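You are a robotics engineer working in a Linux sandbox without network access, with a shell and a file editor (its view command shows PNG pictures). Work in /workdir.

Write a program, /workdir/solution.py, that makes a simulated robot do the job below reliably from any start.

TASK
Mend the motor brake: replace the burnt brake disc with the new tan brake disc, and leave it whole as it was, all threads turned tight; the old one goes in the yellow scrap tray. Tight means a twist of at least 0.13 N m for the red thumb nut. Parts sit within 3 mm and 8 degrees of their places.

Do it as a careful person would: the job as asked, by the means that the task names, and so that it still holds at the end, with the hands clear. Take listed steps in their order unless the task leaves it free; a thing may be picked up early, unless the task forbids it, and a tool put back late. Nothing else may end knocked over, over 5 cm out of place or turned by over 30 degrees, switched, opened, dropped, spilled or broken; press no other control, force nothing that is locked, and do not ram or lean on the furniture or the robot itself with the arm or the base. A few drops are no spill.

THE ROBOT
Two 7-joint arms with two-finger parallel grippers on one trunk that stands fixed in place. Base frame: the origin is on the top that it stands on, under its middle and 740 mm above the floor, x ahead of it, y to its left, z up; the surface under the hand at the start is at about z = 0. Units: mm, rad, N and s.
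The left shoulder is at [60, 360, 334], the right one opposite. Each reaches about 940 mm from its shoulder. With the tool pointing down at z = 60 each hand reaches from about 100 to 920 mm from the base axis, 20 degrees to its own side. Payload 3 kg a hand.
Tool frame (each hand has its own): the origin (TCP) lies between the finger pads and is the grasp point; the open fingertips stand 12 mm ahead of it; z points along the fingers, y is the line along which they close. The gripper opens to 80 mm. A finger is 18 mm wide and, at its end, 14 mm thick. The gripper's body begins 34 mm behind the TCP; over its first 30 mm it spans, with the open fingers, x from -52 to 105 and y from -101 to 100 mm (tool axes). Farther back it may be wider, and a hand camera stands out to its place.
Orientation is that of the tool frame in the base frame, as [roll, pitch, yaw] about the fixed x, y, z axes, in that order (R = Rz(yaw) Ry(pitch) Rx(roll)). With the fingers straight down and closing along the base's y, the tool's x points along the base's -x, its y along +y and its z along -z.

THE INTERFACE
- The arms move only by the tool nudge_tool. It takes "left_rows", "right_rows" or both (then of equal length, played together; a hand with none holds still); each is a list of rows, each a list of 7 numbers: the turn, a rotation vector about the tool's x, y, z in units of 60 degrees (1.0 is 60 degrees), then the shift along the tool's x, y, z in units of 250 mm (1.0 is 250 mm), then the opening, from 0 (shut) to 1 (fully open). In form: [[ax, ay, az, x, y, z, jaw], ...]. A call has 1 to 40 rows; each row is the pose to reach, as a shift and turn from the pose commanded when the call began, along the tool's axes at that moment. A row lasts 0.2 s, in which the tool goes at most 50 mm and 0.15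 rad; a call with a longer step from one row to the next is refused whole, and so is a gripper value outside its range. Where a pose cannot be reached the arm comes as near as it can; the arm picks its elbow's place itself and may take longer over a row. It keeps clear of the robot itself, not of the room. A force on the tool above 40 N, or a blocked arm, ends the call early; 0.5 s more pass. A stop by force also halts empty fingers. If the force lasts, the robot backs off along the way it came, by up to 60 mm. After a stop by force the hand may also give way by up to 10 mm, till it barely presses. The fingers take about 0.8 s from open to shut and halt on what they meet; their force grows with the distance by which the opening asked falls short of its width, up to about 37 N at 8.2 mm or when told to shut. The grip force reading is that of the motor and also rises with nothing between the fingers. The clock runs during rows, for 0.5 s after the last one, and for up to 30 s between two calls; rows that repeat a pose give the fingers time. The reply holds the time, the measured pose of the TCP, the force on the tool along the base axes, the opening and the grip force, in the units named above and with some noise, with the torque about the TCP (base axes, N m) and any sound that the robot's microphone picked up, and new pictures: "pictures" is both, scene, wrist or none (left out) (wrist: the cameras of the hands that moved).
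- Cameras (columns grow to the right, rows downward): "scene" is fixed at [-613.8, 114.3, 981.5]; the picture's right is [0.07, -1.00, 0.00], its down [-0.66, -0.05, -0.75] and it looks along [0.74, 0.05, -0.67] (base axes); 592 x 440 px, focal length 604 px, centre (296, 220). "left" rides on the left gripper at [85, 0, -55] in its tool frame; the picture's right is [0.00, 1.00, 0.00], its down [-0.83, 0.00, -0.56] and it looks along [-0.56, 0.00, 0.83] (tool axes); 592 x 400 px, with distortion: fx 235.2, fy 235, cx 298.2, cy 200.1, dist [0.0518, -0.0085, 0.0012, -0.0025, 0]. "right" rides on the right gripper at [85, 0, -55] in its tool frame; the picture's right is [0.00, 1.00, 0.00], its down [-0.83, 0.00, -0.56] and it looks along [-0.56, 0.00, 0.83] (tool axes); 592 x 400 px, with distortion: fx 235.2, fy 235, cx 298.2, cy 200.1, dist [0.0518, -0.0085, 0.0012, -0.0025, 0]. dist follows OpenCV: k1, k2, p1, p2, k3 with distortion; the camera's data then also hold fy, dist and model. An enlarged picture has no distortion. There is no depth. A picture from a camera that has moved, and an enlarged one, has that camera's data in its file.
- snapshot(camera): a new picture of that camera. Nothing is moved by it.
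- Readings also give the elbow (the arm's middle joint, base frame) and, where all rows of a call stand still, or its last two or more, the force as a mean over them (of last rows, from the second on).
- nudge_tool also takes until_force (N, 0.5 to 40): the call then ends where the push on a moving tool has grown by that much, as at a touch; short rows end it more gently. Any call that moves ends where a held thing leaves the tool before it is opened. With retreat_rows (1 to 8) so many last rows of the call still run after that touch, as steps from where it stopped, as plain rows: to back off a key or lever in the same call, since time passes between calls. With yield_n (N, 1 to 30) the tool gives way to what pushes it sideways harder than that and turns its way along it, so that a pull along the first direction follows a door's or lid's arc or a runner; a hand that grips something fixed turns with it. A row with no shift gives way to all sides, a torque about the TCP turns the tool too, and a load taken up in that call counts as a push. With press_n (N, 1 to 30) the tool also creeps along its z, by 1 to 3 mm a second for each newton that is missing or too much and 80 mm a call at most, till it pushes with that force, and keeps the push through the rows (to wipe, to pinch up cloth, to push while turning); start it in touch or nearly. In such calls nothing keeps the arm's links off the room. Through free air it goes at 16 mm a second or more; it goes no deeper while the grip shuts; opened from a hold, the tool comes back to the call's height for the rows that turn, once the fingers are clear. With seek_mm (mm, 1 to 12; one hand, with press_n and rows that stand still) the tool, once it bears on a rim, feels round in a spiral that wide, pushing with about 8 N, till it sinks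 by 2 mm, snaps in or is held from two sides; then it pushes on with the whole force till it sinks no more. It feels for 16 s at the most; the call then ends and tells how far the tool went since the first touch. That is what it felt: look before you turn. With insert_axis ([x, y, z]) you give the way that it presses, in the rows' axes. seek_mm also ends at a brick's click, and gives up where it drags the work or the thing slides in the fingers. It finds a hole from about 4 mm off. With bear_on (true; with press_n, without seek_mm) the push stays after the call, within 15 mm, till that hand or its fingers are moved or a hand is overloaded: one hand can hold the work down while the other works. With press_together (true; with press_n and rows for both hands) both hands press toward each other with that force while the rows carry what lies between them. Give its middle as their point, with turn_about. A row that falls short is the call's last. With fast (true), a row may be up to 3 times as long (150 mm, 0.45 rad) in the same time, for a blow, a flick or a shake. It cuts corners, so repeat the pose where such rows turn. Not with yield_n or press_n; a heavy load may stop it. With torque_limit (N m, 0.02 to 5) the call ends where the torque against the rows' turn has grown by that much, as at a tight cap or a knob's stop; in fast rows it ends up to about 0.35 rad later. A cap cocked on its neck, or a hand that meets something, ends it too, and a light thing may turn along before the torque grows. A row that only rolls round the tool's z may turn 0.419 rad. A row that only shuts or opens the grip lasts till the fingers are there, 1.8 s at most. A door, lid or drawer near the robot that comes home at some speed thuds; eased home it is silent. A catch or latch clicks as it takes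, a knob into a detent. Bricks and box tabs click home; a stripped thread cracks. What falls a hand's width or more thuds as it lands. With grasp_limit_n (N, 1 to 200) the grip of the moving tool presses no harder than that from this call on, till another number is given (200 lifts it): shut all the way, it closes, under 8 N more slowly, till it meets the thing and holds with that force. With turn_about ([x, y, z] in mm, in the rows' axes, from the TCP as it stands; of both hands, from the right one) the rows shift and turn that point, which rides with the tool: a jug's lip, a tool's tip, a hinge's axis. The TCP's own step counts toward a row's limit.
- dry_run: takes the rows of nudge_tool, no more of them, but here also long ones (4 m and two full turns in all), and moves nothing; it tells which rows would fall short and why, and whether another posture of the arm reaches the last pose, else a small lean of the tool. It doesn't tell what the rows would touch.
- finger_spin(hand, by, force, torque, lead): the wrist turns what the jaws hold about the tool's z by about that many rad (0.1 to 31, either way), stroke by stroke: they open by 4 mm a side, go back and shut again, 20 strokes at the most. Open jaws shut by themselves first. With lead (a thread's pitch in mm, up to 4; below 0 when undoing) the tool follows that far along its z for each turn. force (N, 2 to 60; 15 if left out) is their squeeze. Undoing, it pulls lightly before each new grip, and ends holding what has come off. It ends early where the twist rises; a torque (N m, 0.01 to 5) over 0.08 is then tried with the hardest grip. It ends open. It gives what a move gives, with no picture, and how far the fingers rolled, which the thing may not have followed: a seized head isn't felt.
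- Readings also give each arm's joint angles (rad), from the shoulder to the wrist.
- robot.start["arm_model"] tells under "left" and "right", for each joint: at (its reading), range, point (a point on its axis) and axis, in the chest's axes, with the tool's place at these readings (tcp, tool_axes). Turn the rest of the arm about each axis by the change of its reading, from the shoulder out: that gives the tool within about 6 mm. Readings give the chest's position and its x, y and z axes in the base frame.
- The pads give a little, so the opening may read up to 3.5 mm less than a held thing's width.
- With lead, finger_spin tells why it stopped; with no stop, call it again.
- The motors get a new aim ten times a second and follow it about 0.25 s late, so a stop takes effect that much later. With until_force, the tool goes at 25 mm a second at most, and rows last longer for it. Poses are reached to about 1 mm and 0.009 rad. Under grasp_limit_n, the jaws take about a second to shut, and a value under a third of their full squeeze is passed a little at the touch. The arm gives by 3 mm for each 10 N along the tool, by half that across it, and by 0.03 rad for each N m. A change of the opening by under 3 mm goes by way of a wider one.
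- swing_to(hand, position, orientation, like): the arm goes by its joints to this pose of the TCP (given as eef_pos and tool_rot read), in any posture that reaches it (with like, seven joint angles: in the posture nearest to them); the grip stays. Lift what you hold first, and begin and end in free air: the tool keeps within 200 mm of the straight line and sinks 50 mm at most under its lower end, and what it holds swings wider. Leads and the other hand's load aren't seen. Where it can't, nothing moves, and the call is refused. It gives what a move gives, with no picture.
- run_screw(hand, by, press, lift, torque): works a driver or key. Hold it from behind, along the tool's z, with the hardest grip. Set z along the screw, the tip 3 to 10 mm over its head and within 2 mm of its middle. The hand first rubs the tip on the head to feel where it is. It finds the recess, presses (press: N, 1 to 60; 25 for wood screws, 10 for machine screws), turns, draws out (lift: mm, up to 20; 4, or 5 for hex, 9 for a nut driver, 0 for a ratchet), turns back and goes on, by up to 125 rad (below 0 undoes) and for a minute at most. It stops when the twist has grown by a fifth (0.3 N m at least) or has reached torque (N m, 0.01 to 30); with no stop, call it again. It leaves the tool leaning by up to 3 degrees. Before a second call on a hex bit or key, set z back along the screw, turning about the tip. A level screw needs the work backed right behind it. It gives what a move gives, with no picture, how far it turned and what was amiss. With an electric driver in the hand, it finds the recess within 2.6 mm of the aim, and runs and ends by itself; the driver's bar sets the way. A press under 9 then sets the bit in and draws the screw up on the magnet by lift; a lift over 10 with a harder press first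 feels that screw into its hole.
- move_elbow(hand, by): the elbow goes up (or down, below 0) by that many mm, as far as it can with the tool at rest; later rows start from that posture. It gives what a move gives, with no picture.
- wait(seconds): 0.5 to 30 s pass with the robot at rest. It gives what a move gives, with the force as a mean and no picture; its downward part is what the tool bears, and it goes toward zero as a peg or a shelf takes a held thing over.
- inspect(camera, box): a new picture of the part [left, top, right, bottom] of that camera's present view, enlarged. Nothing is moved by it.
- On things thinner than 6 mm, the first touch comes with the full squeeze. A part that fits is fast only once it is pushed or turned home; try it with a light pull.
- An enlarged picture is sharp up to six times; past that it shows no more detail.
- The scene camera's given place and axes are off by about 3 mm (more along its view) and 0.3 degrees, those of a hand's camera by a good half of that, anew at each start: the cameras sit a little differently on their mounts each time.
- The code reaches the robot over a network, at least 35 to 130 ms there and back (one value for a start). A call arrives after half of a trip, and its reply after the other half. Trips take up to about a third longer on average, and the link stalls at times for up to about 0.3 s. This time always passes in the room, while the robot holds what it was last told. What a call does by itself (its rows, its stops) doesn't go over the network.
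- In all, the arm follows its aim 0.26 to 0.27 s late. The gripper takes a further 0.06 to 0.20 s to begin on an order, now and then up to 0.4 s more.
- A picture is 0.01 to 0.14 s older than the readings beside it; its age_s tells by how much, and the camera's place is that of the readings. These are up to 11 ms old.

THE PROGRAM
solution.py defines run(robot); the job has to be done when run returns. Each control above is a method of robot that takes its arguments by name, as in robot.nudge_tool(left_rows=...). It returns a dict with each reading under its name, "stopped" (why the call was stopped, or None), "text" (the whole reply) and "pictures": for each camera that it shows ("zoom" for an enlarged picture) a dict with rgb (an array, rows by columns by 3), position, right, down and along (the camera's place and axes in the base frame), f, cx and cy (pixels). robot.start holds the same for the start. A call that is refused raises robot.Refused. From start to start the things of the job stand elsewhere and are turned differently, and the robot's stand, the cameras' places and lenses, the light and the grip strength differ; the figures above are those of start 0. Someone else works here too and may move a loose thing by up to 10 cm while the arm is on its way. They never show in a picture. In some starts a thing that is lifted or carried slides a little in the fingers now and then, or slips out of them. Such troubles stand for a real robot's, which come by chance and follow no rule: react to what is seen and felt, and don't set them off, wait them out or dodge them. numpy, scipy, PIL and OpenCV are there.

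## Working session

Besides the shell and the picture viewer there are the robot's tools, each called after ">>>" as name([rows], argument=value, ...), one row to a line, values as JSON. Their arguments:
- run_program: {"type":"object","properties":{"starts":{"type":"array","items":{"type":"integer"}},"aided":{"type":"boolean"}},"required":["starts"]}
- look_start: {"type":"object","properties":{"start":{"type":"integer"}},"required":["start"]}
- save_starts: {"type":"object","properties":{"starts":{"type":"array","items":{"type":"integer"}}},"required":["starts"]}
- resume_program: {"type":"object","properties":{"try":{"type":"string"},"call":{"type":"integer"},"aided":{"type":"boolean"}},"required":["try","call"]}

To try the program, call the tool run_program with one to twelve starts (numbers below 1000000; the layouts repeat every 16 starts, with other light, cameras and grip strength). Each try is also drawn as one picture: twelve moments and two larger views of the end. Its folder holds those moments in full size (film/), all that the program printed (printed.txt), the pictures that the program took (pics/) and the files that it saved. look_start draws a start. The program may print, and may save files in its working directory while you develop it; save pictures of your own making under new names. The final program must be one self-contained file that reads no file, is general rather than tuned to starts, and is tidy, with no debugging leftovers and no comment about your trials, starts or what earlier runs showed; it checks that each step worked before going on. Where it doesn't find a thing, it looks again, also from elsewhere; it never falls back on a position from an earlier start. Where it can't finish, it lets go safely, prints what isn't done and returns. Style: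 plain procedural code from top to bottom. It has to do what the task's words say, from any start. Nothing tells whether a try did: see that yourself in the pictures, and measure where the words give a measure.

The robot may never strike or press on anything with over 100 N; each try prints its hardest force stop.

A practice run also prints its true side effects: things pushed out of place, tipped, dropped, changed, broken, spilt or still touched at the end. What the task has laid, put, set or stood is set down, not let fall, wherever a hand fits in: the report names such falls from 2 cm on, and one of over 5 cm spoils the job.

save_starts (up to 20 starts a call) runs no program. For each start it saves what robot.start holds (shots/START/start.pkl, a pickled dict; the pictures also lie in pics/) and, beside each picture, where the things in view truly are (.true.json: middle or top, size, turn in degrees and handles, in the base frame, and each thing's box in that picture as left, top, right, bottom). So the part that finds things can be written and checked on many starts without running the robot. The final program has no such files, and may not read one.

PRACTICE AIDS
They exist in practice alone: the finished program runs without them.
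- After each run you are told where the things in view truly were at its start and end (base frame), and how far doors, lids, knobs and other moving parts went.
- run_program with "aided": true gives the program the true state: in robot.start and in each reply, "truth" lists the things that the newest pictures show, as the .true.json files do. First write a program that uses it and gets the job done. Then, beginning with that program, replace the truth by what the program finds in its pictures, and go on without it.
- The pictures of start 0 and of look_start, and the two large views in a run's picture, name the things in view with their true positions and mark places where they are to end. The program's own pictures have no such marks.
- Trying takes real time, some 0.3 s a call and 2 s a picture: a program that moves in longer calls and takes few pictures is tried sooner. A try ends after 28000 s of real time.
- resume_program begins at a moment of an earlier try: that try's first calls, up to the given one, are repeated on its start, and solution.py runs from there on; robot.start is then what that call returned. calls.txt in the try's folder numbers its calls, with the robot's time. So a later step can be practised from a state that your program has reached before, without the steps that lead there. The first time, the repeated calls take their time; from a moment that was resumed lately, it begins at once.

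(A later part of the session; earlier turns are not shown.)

```bash
cd /workdir; wc -l dev/main.py; cat dev/main.py | sed -n 1,520p
```

```text
1465 dev/main.py
"""Mend the motor brake with the right arm and its hand camera; the left arm helps to turn a fallen part over.

Lengths are in mm and angles in rad. A hand pose is [x, y, z, yaw, lean]: yaw is
the way the hand camera faces, lean tips the hand away from the camera's side.
A part's place is [x, y, z, yaw], taken at the middle of its underside.
"""
import contextlib

import cv2
import numpy as np
from scipy.linalg import null_space
from scipy.optimize import least_squares
from scipy.spatial.transform import Rotation

UP = np.array([0.0, 0.0, 1.0])
THIRD = 2 * np.pi / 3
STUDS = 49.0 * np.array([[np.cos(k * THIRD), np.sin(k * THIRD), 0] for k in range(3)])
NUTS = ["nut 1", "nut 2", "nut 3"]
STROKE = 1.66  # the widest turn of a nut that keeps the fingers off the plate's boss
THREAD = 6.2  # how far a nut rises till it is free; its pitch is 1
WRIST = 207.0  # how far the wrist lies behind the TCP
CAMERA = np.array([85.0, 0.0, -55.0])  # in the tool frame
CAMERA_AXES = np.array([[0, -0.83, -0.56], [1, 0, 0], [0, -0.56, 0.83]])  # its right, down and along, as columns
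SIGHT = np.array([-0.39, 0.0, 0.92])  # a line of sight that passes clear of the fingers
LEANS = sorted(0.06 * np.arange(-8, 9), key=abs)
CELL = 3.0
GRID = np.stack(np.meshgrid(np.arange(-200, 900, CELL), np.arange(-550, 700, CELL), indexing="ij"), -1)
# Where the hand camera looks straight down on the bench: x, y, z and yaw.
LOOKOUTS = [(300, -120, 520, 0.8), (380, 80, 500, 0.7), (250, 80, 520, 1.2), (185, 135, 500, 1.35)]
AHEAD, ASIDE = 0.2, 1.65  # the left arm's bearings on its way to help, and at rest
# Where the right hand holds a part out to the left one, and the postures of the arms there.
MEETING = np.array([420, 90, 480])
OFFERING, RECEIVING = [0.7, -0.2, 0, 2.3, 2.0, 1.0, -2.2], [-0.4, -0.4, 0, 2.5, 1.4, 1.9, -2.1]

now = {}  # the newest readings
world = {}  # what has been measured so far
solids = {}  # the blocks that the hand has to keep clear of, by name
places = {}  # where each loose part stands upright
doubts = {}  # where a part was last, if it is not known how it lies
seats = {}  # where each part belongs
held = {}  # the part in the hand at work, and its pose in the tool frame


# ---------------------------------------------------------------- geometry

def wrap(angle, period=2 * np.pi):
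    return (angle + period / 2) % period - period / 2


def turn(axis, angle):
    return Rotation.from_euler(axis, angle).as_matrix()


def heading(angle):
    return np.array([np.cos(angle), np.sin(angle), 0.0])


def yaw_of(axes):
    return np.arctan2(axes[1, 0], axes[0, 0])


def tool_axes(yaw, lean):
    return turn("z", yaw) @ np.diag([-1.0, 1.0, -1.0]) @ turn("y", lean)


def lattice(xs, ys, zs):
    return np.stack(np.meshgrid(xs, ys, zs), -1).reshape(-1, 3)


def ring(radius, heights, at=(0, 0, 0)):
    """Points round a circle, on each of the heights."""
    return np.array([at + radius * heading(a) + z * UP for z in heights for a in np.arange(64) * np.pi / 32])


def shape(shade, *rings):
    """A convex shape spanned by rings, with the shade by which it stands out in a picture."""
    return np.concatenate(rings), shade


# radius and flange: the size of its lower step; width and height: of its hub; seat: its underside when
# fitted; entry: its underside where it meets the fit; grip: the TCP over its underside; opening: of
# the jaws round it; period: its symmetry, if its turn matters; probe: the opening with which its
# height is felt, and the level that the fingertips meet; outline: its rim, then what shows on its top;
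# underside: what shows on its underside; wall: how far out and how deep it is pinched from below;
# foot: the radius and height of a narrower step that it stands on.
PARTS = {
    "cover": dict(
        radius=68, flange=59, width=34, height=79, seat=72, entry=78, grip=72, opening=60, period=None,
        probe=(0, 79), wall=(66, 12), underside=[shape("light", ring(67.5, (0,)))],
        outline=[shape("warm", ring(67.5, (0, 59))), shape("dark", ring(16.8, (61, 78.3)))]),
    "wheel": dict(
        radius=24, flange=2, width=21, height=17, seat=108, entry=121, grip=15.5, opening=36, period=None,
        probe=(0, 17),
        outline=[shape("dark", ring(23.85, (0.5, 2.3))), shape("light", ring(10.85, (2.3, 16.9)))]),
    "nut": dict(
        radius=10, flange=14, width=19, height=14, seat=91, entry=104, grip=14.5, opening=27, period=None,
        probe=(6, 14), foot=(7, 3.6), underside=[shape("light", ring(6.8, (0.3,)))],
        outline=[shape("red", ring(9.75, (3.6, 13.6)), ring(6.8, (0.3,)))]),
    "plate": dict(
        radius=58, flange=5, width=46, height=17, seat=86, entry=104, grip=19, opening=56, period=THIRD,
        probe=(56, 5), wall=(23, 1),
        outline=[shape("warm", *[ring(9, (2.5, 4.8), stud) for stud in STUDS])]),
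    "disc": dict(
        radius=28, flange=8, width=25, height=19, seat=78, entry=121, grip=21, opening=38, period=np.pi / 2,
        probe=(38, 8),
        outline=[shape("warm", ring(27.95, (0, 7.6))), shape("cool", ring(13, (18.6,)))]),
}
PARTS["burnt"] = dict(PARTS["disc"], outline=[shape("sooty", ring(27.95, (0, 7.6)))])
TRAY = [shape("warm", *[ring(12, (0, 30), corner) for corner in lattice([-58, 58], [-48, 48], [0])])]
# Points on the gripper's body, on its camera and round the wrist, in the tool frame.
GRIPPER = np.concatenate([
    lattice([-20, -10, 0, 10, 20], np.linspace(-101, 101, 21), [-35]),
    lattice([-23, 23], np.linspace(-101, 101, 21), [-47, -60, -80, -110]),
    lattice([-27, 27], np.linspace(-40, 40, 9), [-47, -58]),
    lattice([-31, 31], np.linspace(-40, 40, 9), [-70, -95]),
    lattice([-53, -42, -32], np.linspace(-17, 17, 5), [-45, -58, -70, -84]),
    *[lattice([x], np.linspace(-13, 13, 4), [z]) for x, z in ((75, -62), (85, -56), (95, -50), (102, -59), (108, -68))],
    lattice([40, 50, 60, 70], [0], [-75]),
    ring(70, [-150])[::4],
    ring(55, [-WRIST])[::4],
])


def fingers(opening, margin=0):
    """The corners of each finger, in the tool frame."""
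    across = [-9 - margin, 9 + margin]
    corners = np.concatenate([lattice(across, [-margin, 15 + margin], [12 + margin, -8]), lattice(across, [28 + margin], [-24]),
                              lattice(across, [14 - margin, 33 + margin], [-36])]) + [0, opening / 2, 0]
    return corners, corners * [1, -1, 1]


def kind_of(name):
    return name.split()[0]


def on_brake(name):
    return name in places and places[name][2] > 40


def loose_seat(name):
    """Where a part rests when it is merely laid in its place."""
    return seats[name] + [0, 0, THREAD * (kind_of(name) == "nut"), 0]


def fitted():
    """The names of the brake and of the parts on it."""
    return ["brake"] + [name for name in places if on_brake(name)]


def in_tray(point):
    return gap(np.array([*point[:2], 0]), world["tray"]) < 0


# ---------------------------------------------------------------- pictures

def camera_frame(picture):
    """The camera's place and axes, with the measured error of its mount taken out."""
    axes = np.column_stack([picture["right"], picture["down"], picture["along"]])
    fix = world["mount"]
    return picture["position"] + axes @ fix[:3], axes @ Rotation.from_rotvec(fix[3:]).as_matrix()


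def project(picture, points):
    eye, axes = camera_frame(picture)
    d = (points - eye) @ axes
    x, y = np.moveaxis(d[..., :2] / np.maximum(d[..., 2:], 1.0), -1, 0).clip(-2, 2)
    if "dist" in picture:
        k1, k2, p1, p2, k3 = picture["dist"]
        r2 = x * x + y * y
        gain = 1 + r2 * (k1 + r2 * (k2 + r2 * k3))
        x, y = x * gain + 2 * p1 * x * y + p2 * (r2 + 2 * x * x), y * gain + p1 * (r2 + 2 * y * y) + 2 * p2 * x * y
    return np.stack([picture["f"] * x + picture["cx"], picture.get("fy", picture["f"]) * y + picture["cy"]], -1)


def shade_of(picture, shade):
    """One number for each pixel that grows with the named shade; none where the fingers show."""
    if shade not in picture:
        r, g, b = cv2.GaussianBlur(picture["rgb"].astype(np.float32), (0, 0), 0.8).transpose(2, 0, 1)
        warm, light = (r - b) / (r + b + 30), np.log(r + g + b + 60) / 3
        unstriped = cv2.morphologyEx(light, cv2.MORPH_OPEN, cv2.getStructuringElement(cv2.MORPH_ELLIPSE, (11, 11)))
        red = (r - g - 0.6 * np.maximum(g - b, 0)) / (r + g + 30)
        (eye, axes), mask = camera_frame(picture), np.ones_like(r)
        for finger in fingers(picture["opening"], 2):
            corners = project(picture, eye + (finger - CAMERA) @ CAMERA_AXES @ axes.T)
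            cv2.fillConvexPoly(mask, cv2.convexHull(corners.astype(np.int32)), np.nan)
        shades = dict(warm=warm, cool=-warm, light=light, dark=-unstriped, sooty=-light - np.abs(warm), red=red)
        picture.update({name: values * mask for name, values in shades.items()})
    return picture[shade]


def sample(picture, shade, pixels):
    pixels = pixels.astype(np.float32)
    return cv2.remap(shade_of(picture, shade), pixels[..., 0], pixels[..., 1], cv2.INTER_LINEAR, borderValue=np.nan)


def plan_view(picture, z):
    """What the picture shows on the level z, as maps over GRID."""
    pixels = project(picture, np.dstack([GRID, np.full(GRID.shape[:2], z)]))
    warm, red, light = (sample(picture, shade, pixels) for shade in ("warm", "red", "light"))
    blue = np.nanpercentile(picture["warm"], 15)
    bench = warm < 0.5 * blue
    other = np.isfinite(warm) & ~bench
    return dict(bench=bench, other=other, light=np.nan_to_num(light, nan=np.nanmedian(picture["light"])), red=red > 0.12,
                warm=(warm > 0.08) & (red < 0.16), grey=other & (warm < 0.08))


def around(layer, inner, outer):
    """The mean of a map over a ring about each cell."""
    steps = np.arange(-int(outer / CELL), int(outer / CELL) + 1) * CELL
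    distance = np.hypot(*np.meshgrid(steps, steps))
    kernel = ((distance >= inner) & (distance <= outer)).astype(np.float32)
    return cv2.filter2D(layer.astype(np.float32), -1, kernel / kernel.sum(), borderType=cv2.BORDER_CONSTANT)


def likeness(kind, picture):
    """A map of how well a thing of this kind on the bench, or the fitted cover, explains the picture."""
    if kind in ("cover", "brake"):
        v = plan_view(picture, 59 + (PARTS["cover"]["seat"] if kind == "brake" else 0))
        knob = np.clip(10 * (around(v["light"], 32, 60) - around(v["light"], 0, 14)), 0, 1)
        marks = knob * around(world["room"] == 0, 0, 50) if kind == "brake" else 0.8 + 0.2 * knob
        return around(v["other"], 30, 62) ** 4 * marks * np.clip(2.2 * around(v["bench"], 73, 84), 0, 1)
    if kind == "tray":
        v = plan_view(picture, 25)
        return around(v["warm"], 0, 62) - around(v["warm"], 95, 110)
    v = plan_view(picture, 2 if kind == "wheel" else 7)
    ground = v["bench"] | v["warm"]
    if kind == "nut":
        return (around(v["red"], 0, 8) - around(v["red"], 16, 22)) * np.clip(3 * around(ground, 18, 30), 0, 1)
    if kind == "clutter":
        return np.clip(2 * around(v["grey"], 0, 8), 0, 1) * around(v["bench"], 24, 32) ** 6
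    if kind == "stray":
        return np.clip(3 * around(v["other"] & (world["room"] > 9), 0, 14), 0, 1) * around(v["bench"], 40, 50)
    if kind == "burnt":
        darker = np.clip(8 * (around(v["light"], 33, 40) - around(v["light"], 0, 24)), 0, 1)
        return darker * around(v["other"], 0, 24) ** 2 * around(ground, 33, 40) ** 3
    if kind == "wheel":
        return around(v["grey"], 0, 21) ** 2 * np.clip(1.3 * around(v["bench"], 30, 38), 0, 1)
    if kind == "plate":
        return around(v["warm"], 18, 32) * np.clip(4 * around(v["warm"], 36, 48), 0, 1) - around(v["warm"], 64, 74)
    return (around(v["warm"], 16, 26) - 0.5 * around(v["warm"], 0, 8) - 2 * around(v["warm"], 33, 42)) \
        * np.clip(3 * around(v["bench"], 33, 42), 0, 1)


def hidden(picture, blocks):
    """A map of the bench that lies under these blocks, or behind them as the picture sees it."""
    cells, eye = np.dstack([GRID, np.zeros(GRID.shape[:2])]), picture["position"]
    return np.any([gap(cells + z / eye[2] * (eye - cells), block) < -6
                   for block in blocks for z in np.arange(0, min(block[2], eye[2]), 31)], axis=0)


def spots(kind, pictures, taken=()):
    """Roughly where such a thing may stand within the arm's reach, apart from the taken blocks; likeliest first."""
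    blocks = [*solids["robot"], *solids["leaflet"], *taken]
    score = np.max([likeness(kind, picture) * ~hidden(picture, blocks) for picture in pictures], axis=0)
    score[(GRID[..., 0] < -60) | (world["edge"] == 0) | (np.linalg.norm(GRID - shoulder(), axis=-1) > 850)] = 0
    score, found = cv2.GaussianBlur(score, (0, 0), 1.0), []
    while score.max() > 0.45 and len(found) < 3:
        near = np.linalg.norm(GRID - GRID[np.unravel_index(score.argmax(), score.shape)], axis=-1) < 35
        found.append(np.array([*GRID[near & (score > 0.9 * score.max())].mean(axis=0), 0]))
        score[near] = 0
    return found


def map_bench(pictures):
    """Note where the bench is bare, where the wall rises behind it, and where the leaflet stands."""
    views = [plan_view(picture, 0) for picture in pictures]
    bare = np.any([v["bench"] for v in views], axis=0)
    covered = np.any([v["other"] for v in views], axis=0) & ~bare
    _, labels, stats, _ = cv2.connectedComponentsWithStats(
        cv2.morphologyEx(bare.astype(np.uint8), cv2.MORPH_OPEN, np.ones((3, 3))))
    bare = (labels == 1 + stats[1:, cv2.CC_STAT_AREA].argmax()).astype(np.uint8)
    top = cv2.fillConvexPoly(np.zeros_like(bare), cv2.convexHull(cv2.findNonZero(bare)), 1)
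    world["room"], world["edge"] = (CELL * cv2.distanceTransform(area, cv2.DIST_L2, 5) for area in (bare, top))
    solids["wall"] = [wall_behind(GRID[top > 0])]
    solids["leaflet"] = find_leaflet(bare, covered)


def wall_behind(cells):
    """A block that begins at the nearest of the bench's far edges."""
    ahead = np.array([450, 0])
    distance, yaw = min((((cells - ahead) @ heading(yaw)[:2]).max(), yaw) for yaw in np.radians(np.arange(-80, 81)))
    return solid(ahead + (distance + 500) * heading(yaw)[:2], 500, 2000, yaw, (0, 2000))


def find_leaflet(bare, covered):
    """The leaflet's block, from its straight front edge with bare bench before it and beside it."""
    best, middle, blocks = 1.2, (np.array(bare.shape) - 1) / 2, []
    cells = np.stack(np.meshgrid(np.arange(520), np.arange(520), indexing="ij"), -1) - 260.0
    for yaw in np.radians(np.arange(-100, 101, 2)):
        at = (cells @ turn("z", yaw)[:2, :2].T + middle).astype(np.float32)
        free, full = (cv2.remap(m.astype(np.float32), at[..., 1], at[..., 0], cv2.INTER_LINEAR) for m in (bare, covered))
        score = (patch(free, -110, 0, 20, 400) + patch(free, -80, 224, 30, 20) / 2 + patch(free, -80, -224, 30, 20) / 2
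                 + patch(full, -85, 0, 20, 410) - 1 - 4 * patch(free, 0, 0, 185, 410))
        if score.max() > best:
            best, index = score.max(), np.unravel_index(score.argmax(), score.shape)
            blocks = [solid(GRID[0, 0] + CELL * at[index], 14, 275, yaw, (96, 207), slope=1.8)]
    return blocks


def patch(layer, x, y, length, width):
    """The mean of a map over a rectangle whose middle lies at x, y from each cell."""
    mean = cv2.blur(layer, (int(width / CELL) | 1, int(length / CELL) | 1))
    return np.roll(mean, (-round(x / CELL), -round(y / CELL)), axis=(0, 1))


def silhouette(picture, points, origin, axes, count=64):
    """The points of a convex shape that show as its edge, and their outward normals; in its own frame."""
    eye, middle = axes.T @ (camera_frame(picture)[0] - origin), points.mean(axis=0)
    flat = (points - eye) @ null_space([middle - eye]) / ((points - eye) @ (middle - eye))[:, None]
    loop = cv2.convexHull((1e6 * flat).astype(np.float32), returnPoints=False)[:, 0]
    loop = np.append(loop, loop[0])
    lengths = np.append(0, np.cumsum(np.linalg.norm(np.diff(flat[loop], axis=0), axis=1)))
    steps = (np.arange(count) + 0.5) * lengths[-1] / count
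    edge = np.column_stack([np.interp(steps, lengths, column) for column in points[loop].T])
    normals = np.cross(np.diff(points[loop], axis=0)[np.searchsorted(lengths, steps) - 1], edge - eye)
    return edge, normals * (np.sign(np.sum(normals * (edge - middle), axis=1)) / np.linalg.norm(normals, axis=1))[:, None]


def find_edges(picture, curve, origin, axes, reach):
    """Search across the edge of a shape for the sharpest fall of its shade.

    Returns the points at which one is found, its pixels, the steps across it in mm for
    each pixel, and how many points were in view.
    """
    edge, normals = silhouette(picture, curve[0], origin, axes)
    points = origin + edge @ axes.T
    pixels = project(picture, points)
    across = project(picture, points + normals @ axes.T) - pixels
    scale = np.linalg.norm(across, axis=1, keepdims=True) + 1e-9
    across = across / scale
    steps = np.linspace(-1, 1, 61) * max(reach * scale.mean(), 3.5)
    values = sample(picture, curve[1], pixels[:, None] + steps[:, None] * across[:, None])
    fall = (values[:, :-2] - values[:, 2:]) / (steps[2] - steps[0])
    shown = np.isfinite(fall).all(axis=1)
    fall = np.nan_to_num(fall)
    best, steepest = fall.argmax(axis=1), fall.max(axis=1)
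    steps = steps[1:-1]
    weight = np.clip(fall - 0.6 * steepest[:, None], 0, None) * (np.abs(steps - steps[best, None]) < 2.5)
    offset = weight @ steps / (weight.sum(axis=1) + 1e-9)
    found = shown & (steepest > 0.006) & (best > 0) & (best < len(steps) - 1)
    return edge[found], (pixels + offset[:, None] * across)[found], (across / scale)[found], shown.sum()


def fit_outline(pictures, outline, origin, axes, spread, reach, slack=0.45):
    """Fit a pose to the edges in the pictures; return it and the share of the outline that agrees.

    spread is the expected error of the shift and of the turn along the axes (0 holds one fixed).
    With six numbers more, the error of the camera's mount is fitted as well.
    """
    spread = np.array(spread, float)
    free = np.flatnonzero(spread)
    views = [(picture, curve) for picture in pictures for curve in outline]

    def pose(x):
        full = np.zeros(len(spread))
        full[free] = x * spread[free]
        if len(full) > 6:
            world["mount"] = full[6:]
        return origin + axes @ full[:3], axes @ Rotation.from_rotvec(full[3:6]).as_matrix()

    def misses(x):
        at, turned = pose(x)
        return np.concatenate([np.sum((project(picture, at + edge @ turned.T) - pixels) * across, axis=1)
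                               for (picture, _), (edge, pixels, across, _) in zip(views, edges)])

    def cost(x):
        miss = misses(x) / (0.15 * max(span, 1))
        return np.concatenate([0.5 * np.sign(miss) * np.sqrt(np.log1p(miss ** 2)), x])

    x = np.zeros(len(free))
    for span in (reach, reach, reach / 2, reach / 4 + slack, 2 * slack, 2 * slack):
        edges = [find_edges(*view, *pose(x), span) for view in views]
        x = least_squares(cost, x, max_nfev=10).x
    slack = np.maximum(slack, 0.8 * np.linalg.norm(np.concatenate([edge[2] for edge in edges]), axis=1))
    share = np.sum(np.abs(misses(x)) < slack) / max(sum(edge[3] for edge in edges), 30)
    return (*pose(x), share)


def slack_of(kind):
    """How far an edge may lie off a part's outline and still agree with it."""
    return max(0.45, PARTS[kind]["radius"] / 55)


def contrast(pictures, outline, origins, axes, band):
    """For each origin, the share of the outline along which the shade falls within a band."""
    falls = []
    for picture in pictures:
        for points, shade in outline:
            edge, normals = silhouette(picture, points, origins.mean(axis=0), axes, 20)
            inner, outer = (sample(picture, shade, project(picture, origins[:, None] + (edge + side * normals) @ axes.T))
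                            for side in (-band, band))
            falls.append(np.nan_to_num(np.clip((inner - outer) / 0.1, -1, 1)))
    return np.mean(falls, axis=(0, 2))


def attitudes(kind):
    """The ways in which a part may lie, as axes."""
    tilts = {"cover": (0, 0.2, 0.4, np.pi / 2, 2.8, np.pi), "plate": (0, 0.2, 0.4, 2.8, np.pi)}
    yaws = np.arange(0, THIRD, 0.21) if kind == "plate" else [0]
    return [turn("z", way) @ turn("y", tilt) @ turn("z", yaw - way)
            for tilt in tilts.get(kind, np.linspace(0, np.pi, 11)) for yaw in yaws
            for way in np.linspace(0, 2 * np.pi, 1 + int(13 * np.sin(tilt)), endpoint=False)]


def fit_fallen(pictures, kind, point, reach):
    """The origin and axes of a part within reach of a point, however it lies; None if none is there."""
    part, guesses, fits = PARTS[kind], [], []
    others = [place[:3] + part["height"] / 2 * UP for name, place in places.items() if kind_of(name) == kind]

    def depth(origins, axes):
        """How far the part would reach into the bench, the brake's body or another of its kind."""
        spine = np.array([origins + share * part["height"] * axes[:, 2] for share in (0, 0.5, 1)])
        return np.max([-floor_of(kind, origins, axes), *-gap(spine, solid(seats["cover"], 55, 66))]
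                      + [18 - np.linalg.norm(spine[1] - other, axis=-1) for other in others], axis=0)

    for axes in attitudes(kind):
        face = part["outline"][1:] if axes[2, 2] > 0 else part.get("underside", [])
        outline = part["outline"][:1] + face * bool(abs(axes[2, 2]) > 0.7)
        origin = point - part["height"] / 2 * axes[:, 2]
        for span in (reach, reach / 4):
            origins = origin + lattice(*[np.linspace(-span, span, 13)] * 3)
            score = contrast(pictures, outline, origins, axes, span / 10 + 1) - 2 * (depth(origins, axes) > 2 + span / 10)
            origin = origins[score.argmax()]
        guesses.append((score.max(), round(axes[2, 2], 2), outline, origin, axes))
    guesses.sort(key=lambda guess: -guess[0])
    for rank, (_, tilt, outline, *pose) in enumerate(guesses):
        if rank < 6 or all(tilt != better[1] for better in guesses[:rank]):
            span = max(4, part["radius"] / 6)
            spread = [span, span, span, 0.2, 0.2, 0.2 * (kind == "plate")]
            origin, axes, share = fit_outline(pictures, outline, *pose, spread, span, slack_of(kind))
            sunk = max(depth(origin, axes) - 1 - part["radius"] / 40, 0)
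            afloat = 7 < floor_of(kind, origin, axes) < 40
            fits.append((share + 0.1 * len(outline) - 0.25 * sunk - 0.12 * afloat + 0.03 * axes[2, 2], origin, axes))
    merit, origin, axes = max(fits, key=lambda fit: fit[0])
    return (origin, axes) if merit > 0.68 else None


def level_view(picture, shade, origin, axes, radius):
    """A round patch of a part's plane as seen from above, with each pixel's place as a complex number."""
    steps = np.linspace(-radius, radius, 141)
    x, y = np.meshgrid(steps, steps, indexing="ij")
    values = sample(picture, shade, project(picture, origin + np.dstack([x, y, 0 * x]) @ axes.T))
    return np.nan_to_num(values, nan=float(np.nanmedian(picture[shade]))), x + 1j * y


def square_turn(pictures, origin, axes):
    """The turn of the square hole in a disc's hub, from the directions of the edges round it."""
    total = 0
    for picture in pictures:
        values, at = level_view(picture, "light", origin + 18 * axes[:, 2], axes, 12)
        dx, dy = np.gradient(cv2.GaussianBlur(values, (0, 0), 1.2))
        slope = (dx + 1j * dy)[(np.abs(at) > 6) & (np.abs(at) < 11)]
        total += np.sum(np.abs(slope) * np.exp(4j * np.angle(slope)))
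    return np.angle(total) / 4


def plate_turn(picture, place):
    """The turn of the plate's corners, roughly."""
    values, at = level_view(picture, "warm", place[:3] + 4 * UP, np.eye(3), 58)
    return np.angle(np.sum((values * np.exp(3j * np.angle(at)))[(np.abs(at) > 36) & (np.abs(at) < 58)])) / 3


# ---------------------------------------------------------------- keeping clear

def solid(at, radius, height, yaw=0.0, half=(0, 0), slope=None):
    """An upright block with rounded sides; with a slope, it rises from its -x side."""
    return np.array(at[:2], float), radius, height, turn("z", yaw)[:2, :2], np.array(half, float), slope


def gap(points, block):
    """How far points lie outside a solid."""
    at, radius, height, axes, half, slope = block
    local = (points[..., :2] - at) @ axes
    aside = np.linalg.norm(np.maximum(np.abs(local) - half, 0), axis=-1) - radius
    above = points[..., 2] - height
    if slope:
        above = np.maximum(above, (points[..., 2] - slope * (local[..., 0] + half[0] + radius)) / np.hypot(1, slope))
    return np.maximum(aside, above)


def part_points(kind):
    """Points on a part's underside, on its flange and on its hub, in its own frame."""
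    part = PARTS[kind]
    steps = np.linspace(-1, 1, 2 * (part["radius"] // 10) + 3)
    face = lattice(steps, steps, [0])
    face /= np.maximum(np.linalg.norm(face, axis=1, keepdims=True), 1)
    foot, step = part.get("foot", (part["radius"], 0))
    levels = {(foot, 0), (part["radius"], step), (part["radius"], part["flange"]), (part["width"] / 2, part["height"])}
    return np.concatenate([face * radius + z * UP for radius, z in levels])


def floor_of(kind, origin, axes):
    """The height of a part's lowest point."""
    return origin[..., 2] + (part_points(kind) @ axes[2]).min()


def part_blocks(name):
    place, part = places[name], PARTS[kind_of(name)]
    hub = solid(place, part["width"] / 2, place[2] + part["height"])
    if name != "plate":
        return [hub, solid(place, part["radius"], place[2] + part["flange"])]
    return [hub] + [solid(place[:3] - 20 * heading(corner), 14, place[2] + part["flange"], corner, (0, 39))
                    for corner in place[3] + THIRD * np.arange(3)]


def obstacles(skip):
    things = {**solids, **{name: part_blocks(name) for name in places}}
    return [block for name, blocks in things.items() if name not in skip for block in blocks]


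def in_sight(point, radius, pose, skip):
    """Whether nothing stands between a circle about a point and the hand camera at this pose."""
    rim = ring(radius, [5], point[:3])[::4]
    rays = rim + np.linspace(0, 1, 40)[:, None, None] * (pose[:3] + tool_axes(*pose[3:]) @ CAMERA - rim)
    return all(gap(rays, block).min() > 0 for block in obstacles(skip))


def clearance(poses, opening, skip=()):
    """For each pose, the least gap between the hand, with what it holds, and the things round it."""
    body, points = np.concatenate([held.get("points", np.empty((0, 3))), *fingers(opening), GRIPPER]), []
```

```bash
cd /workdir; sed -n 520,1000p dev/main.py
```

```text
    body, points = np.concatenate([held.get("points", np.empty((0, 3))), *fingers(opening), GRIPPER]), []
    for pose in poses:
        hand_at = pose[:3] + body @ tool_axes(*pose[3:]).T
        forearm = hand_at[-32:] - 90 * heading(bearing(pose))
        points.append(np.concatenate([hand_at, forearm]))
    points = np.array(points)
    return np.min([gap(points, block).min(axis=1) for block in obstacles(skip)], axis=0)


def shoulder():
    return world["shoulders"][world["side"]]


def bearing(point):
    return np.arctan2(*(point[:2] - shoulder())[::-1])


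def in_reach(pose):
    """Whether the arm takes this pose without folding up, stretching out, running out of roll or meeting the bench."""
    axes = tool_axes(*pose[3:])
    stretch = np.linalg.norm((pose[:3] - WRIST * axes[:, 2])[:2] - shoulder())
    return 335 < stretch < 790 and -1.8 < pose[3] - bearing(pose) < 3.4 and pose[2] + (GRIPPER @ axes[2]).min() > 5


# ---------------------------------------------------------------- moving

def note(reply):
    """Keep the readings. The aim is the hand's place without the scatter of the single move."""
    now.update(reply)
    if np.linalg.norm(tool()[0] - world["aim"]) > 6:
        world["aim"] = tool()[0]
    return reply


def reading(name):
    return now[f"{world['side']}_{name}"]


def for_arm(rows):
    return {f"{world['side']}_rows": rows}


def tool():
    return np.array(reading("eef_pos"), float), Rotation.from_euler("xyz", reading("tool_rot")).as_matrix()


def work_with(side, opening):
    """Go on with this arm, whose jaws were last told this opening."""
    world.update(side=side, opening=opening)
    world["aim"] = tool()[0]


def hand():
    position, axes = tool()
    middle = bearing(position) + 0.8
    yaw = middle + wrap(np.arctan2(-axes[0, 1], axes[1, 1]) - middle)
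    return np.array([*position, yaw, np.arctan2(axes[2, 0], -axes[2, 2])])


def raised(pose, by):
    return pose + [0, 0, by, 0, 0]


def by_the_foot(pose):
    """Whether the fingers are so low and so near the brake that they may be under its flange."""
    return pose[2] < 50 and np.linalg.norm(pose[:2] - seats["cover"][:2]) < 110


def above(pose, by):
    """The pose from which the hand comes down by this much: plumb, or along its fingers by the brake's foot."""
    axis = tool_axes(*pose[3:])[:, 2] if by_the_foot(pose) else UP
    return pose + [*(by * axis / axis[2]), 0, 0]


def path(start, goals, step):
    poses = []
    for goal in goals:
        count = int(max(np.linalg.norm((goal - start)[:3]) / step, np.linalg.norm((goal - start)[3:]) / 0.13)) + 1
        poses += [start + (goal - start) * k / count for k in range(1, count + 1)]
        start = goal
    return poses


def rows_for(poses):
    position, axes = world["aim"], tool()[1]
    rows, last = [], np.zeros(3)
    for pose in poses:
        spin = Rotation.from_matrix(axes.T @ tool_axes(*pose[3:])).as_rotvec()
        last = spin if np.linalg.norm(spin - last) < np.pi else spin * (1 - 2 * np.pi / np.linalg.norm(spin))
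        rows.append([*last * 3 / np.pi, *axes.T @ (pose[:3] - position) / 250, world["opening"] / 80])
    return rows


def roll_row(angle, opening=0):
    return [0, 0, angle * 3 / np.pi, 0, 0, 0, opening / 80]


def play(robot, rows, **options):
    """Play rows and tell whether they ran through; a part that has left the fingers is a trouble."""
    shift = tool()[1] @ rows[-1][3:6] * 250
    reply = robot.nudge_tool(**for_arm(rows), **options)
    world["aim"] = world["aim"] + shift
    stopped = note(reply)["stopped"]
    trust = 1 if stopped or "press_n" in options else 0.25 * shift.any()
    world["aim"] += trust * (tool()[0] - world["aim"])
    if held and reading("grip_width") < 0.7 * min(held["width"], PARTS[kind_of(held["name"])]["width"]):
        name = held["name"]
        held.clear()
        raise RuntimeError(f"the {name} slipped out of the fingers")
    return not stopped


def move(robot, *goals, step=30, **options):
    poses = path(hand(), goals, step)
    return all(play(robot, rows_for(poses[k:k + 40]), **options) for k in range(0, len(poses), 40))


def set_jaws(robot, opening):
    world["opening"] = min(opening, 80)
    for _ in range(3):
        if play(robot, [roll_row(0, world["opening"])]):
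            return


def swing(robot, side, pose, like):
    *position, yaw, lean = pose
    note(robot.swing_to(hand=side, position=position, orientation=[np.pi, -lean, wrap(yaw - np.pi)], like=like))


def perch_pose(side, yaw):
    return np.array([*(world["shoulders"][side] + 480 * heading(yaw)[:2]), 620, yaw, 0])


def perch(robot, side, yaw):
    """Swing an arm to this bearing, with its elbow on top and its hand high and upright."""
    swing(robot, side, perch_pose(side, yaw), [yaw if side == "right" else -yaw, -0.1, 0, 1.5, 0, 1.8, 0])


def ways_to(goal):
    """Ways to a pose, each as low as is safe: straight there, then with the turn made over the brake."""
    start = hand()
    if np.abs(goal - start)[[0, 1]].max() < 8 and np.abs(goal - start)[3:].max() < 0.03:
        yield [goal]
        return
    out = [above(start, 60)] if by_the_foot(start) else []
    start = out[0] if out else start
    routes = [[start, goal]]
    if "cover" in seats:
        hub = seats["cover"][:2]
        yaws = np.clip([start[3], goal[3]], bearing(hub) - 1.75, bearing(hub) + 3.35)
        routes.append([start, np.array([*hub, 0, yaws[0], start[4]]), np.array([*hub, 0, yaws[1], goal[4]]), goal])
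    for route in routes:
        for z in np.arange(min(start[2], goal[2], 445), 460, 15):
            way = [np.array([*pose[:2], z, *pose[3:]]) for pose in route]
            way[0][2], way[-1][2] = max(z, start[2]), max(z, goal[2])
            if clearance(path(way[0], way, 20), max(world["opening"], reading("grip_width"))).min() > world["berth"]:
                yield out + way + [goal]
                break


def travel(robot, way):
    """Follow a way in short legs, lifting the elbow whenever it has swung out to the side; tell whether it was free."""
    poses = [hand()] + path(hand(), way, 30)
    leg = 10 if np.abs(poses[-1] - poses[0])[3:].max() < 0.6 else 5
    for k in range(1, len(poses), leg):
        free = move(robot, *poses[k:k + leg], step=40)
        if abs((reading("elbow")[:2] - shoulder()) @ heading(bearing(hand()) + np.pi / 2)[:2]) > 100:
            note(robot.move_elbow(hand=world["side"], by=120))
        if not free:
            misses = np.linalg.norm((poses[k - 1:k + leg] - hand()) * [1, 1, 1, 200, 200], axis=1)
            move(robot, *poses[k - 1:k + misses.argmin()][::-1])
            return False
    return True


def approach(robot, poses, height, needed=True):
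    """Travel to this height over the first pose that the arm can take, and return that pose."""
    for pose in poses:
        for way in ways_to(above(pose, height)):
            trial = path(hand(), way + [pose], 40)
            rows = rows_for(trial[::-1 - len(trial) // 40][::-1])
            if "every row is in reach" in robot.dry_run(**for_arm(rows))["text"]:
                if not travel(robot, way):
                    world["failed"].append(pose)
                    world["berth"] += 15
                    raise RuntimeError("the hand met something on its way")
                if np.linalg.norm((hand() - way[-1])[:3]) < 6:
                    return pose
                break
    if needed:
        raise RuntimeError("the hand cannot get there")
    return None


def straighten(robot):
    """Swing the right arm back into its usual posture if its shoulder or its wrist has flipped over."""
    flipped = np.abs(reading("joint angles"))[[2, 4]].max() > 1.6
    if flipped and approach(robot, [perch_pose("right", 0.8)], 0, needed=False) is not None:
        with contextlib.suppress(robot.Refused):
            perch(robot, "right", 0.8)


def free_poses(pose_at, opening, skip, leans, yaw, least=None):
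    """Poses pose_at(yaw, lean) that keep clear, best first: with the first lean, roomy, near the yaw and not failed before.

    Unless a least gap is given, the roomiest ones are taken even if they are a tight squeeze.
    """
    facing = bearing(pose_at(0, 0))
    poses = [pose_at(facing + off, lean) for lean in leans for off in np.arange(-1.75, 3.4, np.pi / 36)]
    poses = np.array([pose for pose in poses if in_reach(pose)])
    if not len(poses):
        return []
    room, lean = clearance(poses, opening, skip), np.abs(poses[:, 4] - leans[0])
    cost = (lean > 0) + 5 * lean + 12 / room.clip(1, 30) + 0.2 * np.abs(poses[:, 3] - yaw) \
        + 0.1 * (poses[:, 3] - facing - 0.5) ** 2 + 20 * has_failed(poses)
    least = np.clip(room.max() - 2, -10, 0) if least is None else least
    return [poses[k] for k in np.argsort(cost) if room[k] > least]


def has_failed(poses):
    """How often the hand has met something with its fingers about as in these poses."""
    return sum((np.linalg.norm((poses - failed)[..., :3], axis=-1) < 20) & (np.abs(wrap(poses - failed, np.pi)[..., 3]) < 0.5)
               for failed in world["failed"])


# ---------------------------------------------------------------- looking

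def keep(reply, name):
    note(reply)
    return dict(reply["pictures"][name], tool=tool(), opening=reading("grip_width"))


def look(robot):
    return keep(robot.snapshot(camera="right"), "right")


def zoom(robot, point, radius):
    """An enlarged picture of a ball of this radius about a point."""
    (position, axes), lens = tool(), world["lens"]
    back = axes @ lens["tool"][1].T
    view = dict(lens, position=position + back @ (lens["position"] - lens["tool"][0]),
                **{key: back @ lens[key] for key in ("right", "down", "along")})
    size = np.array(lens["rgb"].shape[1::-1])
    half = np.clip(radius * lens["f"] / ((point - view["position"]) @ view["along"]) / size[1], 1 / 12, 0.5) * size
    middle = np.clip(project(view, point), half, size - half)
    return keep(robot.inspect(camera="right", box=[int(v) for v in (*(middle - half), *(middle + half))]), "zoom")


def lookouts(robot):
    """Pictures from high over the bench."""
    pictures = []
    for *eye, yaw in LOOKOUTS:
        pose = np.array([*(eye - tool_axes(yaw, 0.6) @ CAMERA), yaw, 0.6])
        approach(robot, [pose + [back, -back, 0, 0, 0] for back in (0, 20, 40, 60)], 0)
        pictures.append(look(robot))
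    return pictures


def examine(robot, name, point, reach):
    """Look for a part about a point, from above and from two sides; return its origin and axes, or None."""
    radius, pictures = reach + PARTS[kind_of(name)]["radius"], []

    def pose_at(yaw, lean):
        return np.array([*(point - tool_axes(yaw, lean) @ (CAMERA + (230 + radius / 2) * SIGHT)), yaw, lean])

    set_jaws(robot, 80)
    for lean, off in ((0.4, 0.5), (-0.2, 1.7), (-0.2, -0.7)):
        poses = free_poses(pose_at, 80, (), [lean, lean + 0.2], bearing(point) + off, 15)
        if lean < 0 and point[2] < 60:
            poses = sorted(poses, key=lambda pose: not in_sight(point, radius - reach, pose, ()))
        if approach(robot, poses, 0, needed=False) is not None:
            pictures.append(zoom(robot, point, radius))
    found = fit_fallen(pictures, kind_of(name), point, reach) if len(pictures) > 1 else None
    if found and name == "disc":
        return found[0], found[1] @ turn("z", square_turn(pictures, *found))
    return found


def hunches(robot, name):
    """Points about which a part may lie, likeliest first, each with how far off it may be."""
    kind, middle = kind_of(name), PARTS[kind_of(name)]["height"] / 2 * UP
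    taken = [solid(place, PARTS[kind_of(other)]["radius"] + 10, place[2] + PARTS[kind_of(other)]["height"] + 6)
             for other, place in places.items()]
    taken += [solid(seats["cover"], 76, 106)] + [world["tray"]] * (kind in ("cover", "plate"))
    if name in doubts:
        yield doubts.pop(name)[:3] + middle, 25
    for at in spots(kind, [look(robot)], taken):
        yield at + middle, 25
    yield np.array([*seats["cover"][:2], 95]) + middle / 2, 66
    overhead = lookouts(robot)
    for at in spots(kind, overhead, taken) + spots("stray", overhead, taken):
        yield at + middle, 25


def measure(robot, name):
    """The exact place of a part that stands upright about where it should, or None."""
    kind, part, place = kind_of(name), PARTS[kind_of(name)], places[name]
    picture = zoom(robot, place[:3] + part["height"] / 2 * UP, 1.15 * part["radius"] + 12)
    yaw = place[3] + wrap(plate_turn(picture, place) - place[3], THIRD) if kind == "plate" else place[3]
    spread = [8, 8, 3 * (kind == "cover"), 0, 0, 0.2 * (kind == "plate")]
    origin, axes, share = fit_outline([picture], part["outline"], place[:3], turn("z", yaw), spread, 8, slack_of(kind))
    if share < (0.85 if kind == "nut" else 0.6):
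        return None
    yaw = square_turn([picture], origin, np.eye(3)) if kind == "disc" else yaw_of(axes)
    return np.array([*origin[:2], place[2], yaw])


def fit_tray(pictures):
    """The tray's middle and axes, or None if it does not show."""
    fits = [fit_outline(pictures, TRAY, at, turn("z", yaw), [15, 15, 0, 0, 0, 0.3], 24)
            for at in spots("tray", pictures)[:1] for yaw in np.arange(8) * np.pi / 8]
    middle, axes, share = max(fits, key=lambda fit: fit[2], default=(None, None, 0))
    return (middle, axes) if share > 0.3 else None


def locate_tray(robot, pictures):
    fit = fit_tray(pictures) or fit_tray(lookouts(robot))
    if fit is None:
        raise RuntimeError("the tray is nowhere to be seen")
    middle, yaw = fit[0], yaw_of(fit[1])
    world["tray"] = solid(middle, 8, 31, yaw, (63, 53))
    solids["tray"] = [solid(middle + out * heading(side), 3, 31, side, (0, 126 - out))
                      for out, side in zip((68, 58, 68, 58), yaw + np.arange(4) * np.pi / 2)]


# ---------------------------------------------------------------- taking and putting

def pad_height(lean):
    """How far the middle of the pads' lower half stands over the lowest corner of the fingertips."""
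    return 6 * np.cos(lean) + 9 * abs(np.sin(lean))


def grip_pose(kind, place, yaw, lean):
    """The pose that has the pads' lower half on the part's hub and the fingertips just over its flange."""
    pads = place[:3] + (PARTS[kind]["grip"] - 12 + pad_height(lean)) * UP
    return np.array([*(pads - 6 * tool_axes(yaw, lean)[:, 2]), yaw, lean])


def carry_pose(place, yaw, lean):
    """The pose that has the held part at this place."""
    axes = tool_axes(yaw, lean)
    return np.array([*(place[:3] - axes @ held["at"])[:2], place[2] - (held["points"] @ axes[2]).min(), yaw, lean])


def held_place():
    position, axes = tool()
    return np.array([*(position + axes @ held["at"]), hand()[3] + held["yaw"]])


def upright_lean(axis, pose):
    """The lean at which a part with this axis stands upright, once it is gripped from this pose."""
    x, _, z = axis @ tool_axes(*pose[3:])
    return np.arctan2(x, -z)


def grasp(robot, name, origin, axes, askew=False):
    """Shut the jaws on a part and note how it lies in them."""
    set_jaws(robot, 0)
    places.pop(name, None)
    pose, width = hand(), reading("grip_width")
    if width < 1 if askew else abs(width - PARTS[kind_of(name)]["width"]) > 2.5:
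        raise RuntimeError(f"the fingers did not close on the {name}")
    at, lean = (origin - pose[:3]) @ tool()[1] * [1, askew, 1], upright_lean(axes[:, 2], pose)
    held.update(name=name, at=at, lean=lean, yaw=yaw_of(axes) - pose[3], width=width, askew=askew,
                points=at + part_points(kind_of(name)) @ tool_axes(0, lean))


def release_opening():
    return held["width"] + 10 if held["askew"] else PARTS[kind_of(held["name"])]["opening"]


def release(robot):
    name, opening = held["name"], release_opening()
    (doubts if held["askew"] else places)[name] = held_place()
    held.clear()
    set_jaws(robot, opening)
    move(robot, raised(hand(), 30))


def withdraw(robot):
    """Set down what is still held, let go and lift the hand clear."""
    if held:
        move(robot, raised(hand(), -hand()[2]), step=3, until_force=4)
        release(robot)
    if world["opening"] == 0:
        set_jaws(robot, reading("grip_width") + 10)
    if hand()[2] < 260:
        clear = above(hand(), 60)
        move(robot, clear, raised(clear, max(260 - clear[2], 0)))


def descend(robot, name, pose):
    """Lower the open fingers round a part till they are there or touch."""
    if np.any(np.abs(hand() - above(pose, 60)) > [8, 8, 10, 0.03, 0.03]):
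        approach(robot, [pose], 60)
    move(robot, pose, step=4, until_force=4)
    if hand()[2] > pose[2] + 4:
        world["failed"].append(pose)
        if name in places:
            doubts[name] = places.pop(name)
        raise RuntimeError(f"the hand met something over the {name}")


def take_askew(robot, name, origin, axes):
    """Take a part however it lies, by its hub, across its rim or by its wall, leaning so that it can be righted."""
    kind, part, axis = kind_of(name), PARTS[kind_of(name)], axes[:, 2]
    if axis[2] > (-0.3 if "wall" in part else 0.8):
        opening, out, depth = part["opening"] + 4, 0, None
    elif "wall" in part:
        opening, (out, depth) = 31, part["wall"]
    else:
        opening, out, depth = 2 * part["radius"] + 12, 0, part["flange"] / 2

    def pose_at(side, yaw, lean):
        along = depth or part["grip"] - 12 + pad_height(upright_lean(axis, [0, 0, 0, yaw, lean]))
        outward = np.cross(axis, np.cross(heading(yaw + side * np.pi / 2), axis))
        pads = origin + along * axis + out * outward
        pads[2] = max(pads[2], floor_of(kind, origin, axes) + 2 + pad_height(lean))
        return np.array([*(pads - 6 * tool_axes(yaw, lean)[:, 2]), yaw, lean])

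    def drawback(pose):
        skew, lean = abs(axis @ tool_axes(*pose[3:])[:, 1]), upright_lean(axis, pose)
        if out and kind == "plate":
            skew += 2 * abs(wrap(np.arctan2(*(origin - pose[:3])[1::-1]) - yaw_of(axes), THIRD))
        strain = (np.pi - abs(lean)) / 3 if upside_down(name, lean) else max(lean - 0.8, -0.5 - lean, 0)
        return has_failed(pose), int(skew / 0.15), round(strain, 1)

    set_jaws(robot, opening)
    leans = sorted(0.1 * np.arange(-7, 11), key=abs)
    poses = [pose for side in ((-1, 1) if out else (0,))
             for pose in free_poses(lambda *angles: pose_at(side, *angles), opening, (), leans, hand()[3])]
    descend(robot, name, approach(robot, sorted(poses, key=drawback), 60))
    grasp(robot, name, origin, axes, askew=True)


def upside_down(name, lean):
    """Whether a part that would stand upright at this lean has to be turned over from hand to hand."""
    return name not in NUTS and abs(lean) > 2.2


def turn_over(robot):
    """Hold a part out by its underside, and have the left hand take its hub and stand it on the bench."""
    name, part, square = held["name"], PARTS[kind_of(held["name"])], np.pi / 2
    lean = wrap(held["lean"] - np.pi)
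    position = MEETING - tool_axes(square, lean - square) @ held["at"]
    approach(robot, [np.array([*position, square, lean])], 0)
    swing(robot, "right", [*position, square, lean - square], OFFERING)
    origin, axes, offered = held_place()[:3], turn("x", -square), dict(held)
    near, pose = (np.array([*(origin + (part["grip"] + by) * axes[:, 2]), -square, -square]) for by in (110, 2))
    perch(robot, "left", AHEAD)
    swing(robot, "left", near, RECEIVING)
    held.clear()
    work_with("left", part["opening"] + 12)
    try:
        move(robot, pose, step=4, until_force=4)
        grasp(robot, name, origin, axes)
        note(robot.nudge_tool(right_rows=[roll_row(0, min(offered["width"] + 10, 80))]))
        offered.clear()
        move(robot, near, step=10)
        perch(robot, "right", 0.6)
        perch(robot, "left", AHEAD)
        park(robot)
    finally:
        if offered:
            set_jaws(robot, part["opening"] + 12)
            move(robot, near)
        else:
            withdraw(robot)
            move(robot, perch_pose("left", AHEAD))
        work_with("right", 0 if offered else 80)
        held.update(offered)
        for side, yaw in (("left", AHEAD), ("left", ASIDE), ("right", 0.6)):
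            perch(robot, side, yaw)


def recover(robot, name):
    """Find a part whose place is not known; if it lies askew or on top of something, stand it on the bench."""
    part = PARTS[kind_of(name)]
    for _ in range(6):
        if name in places:
            return
```

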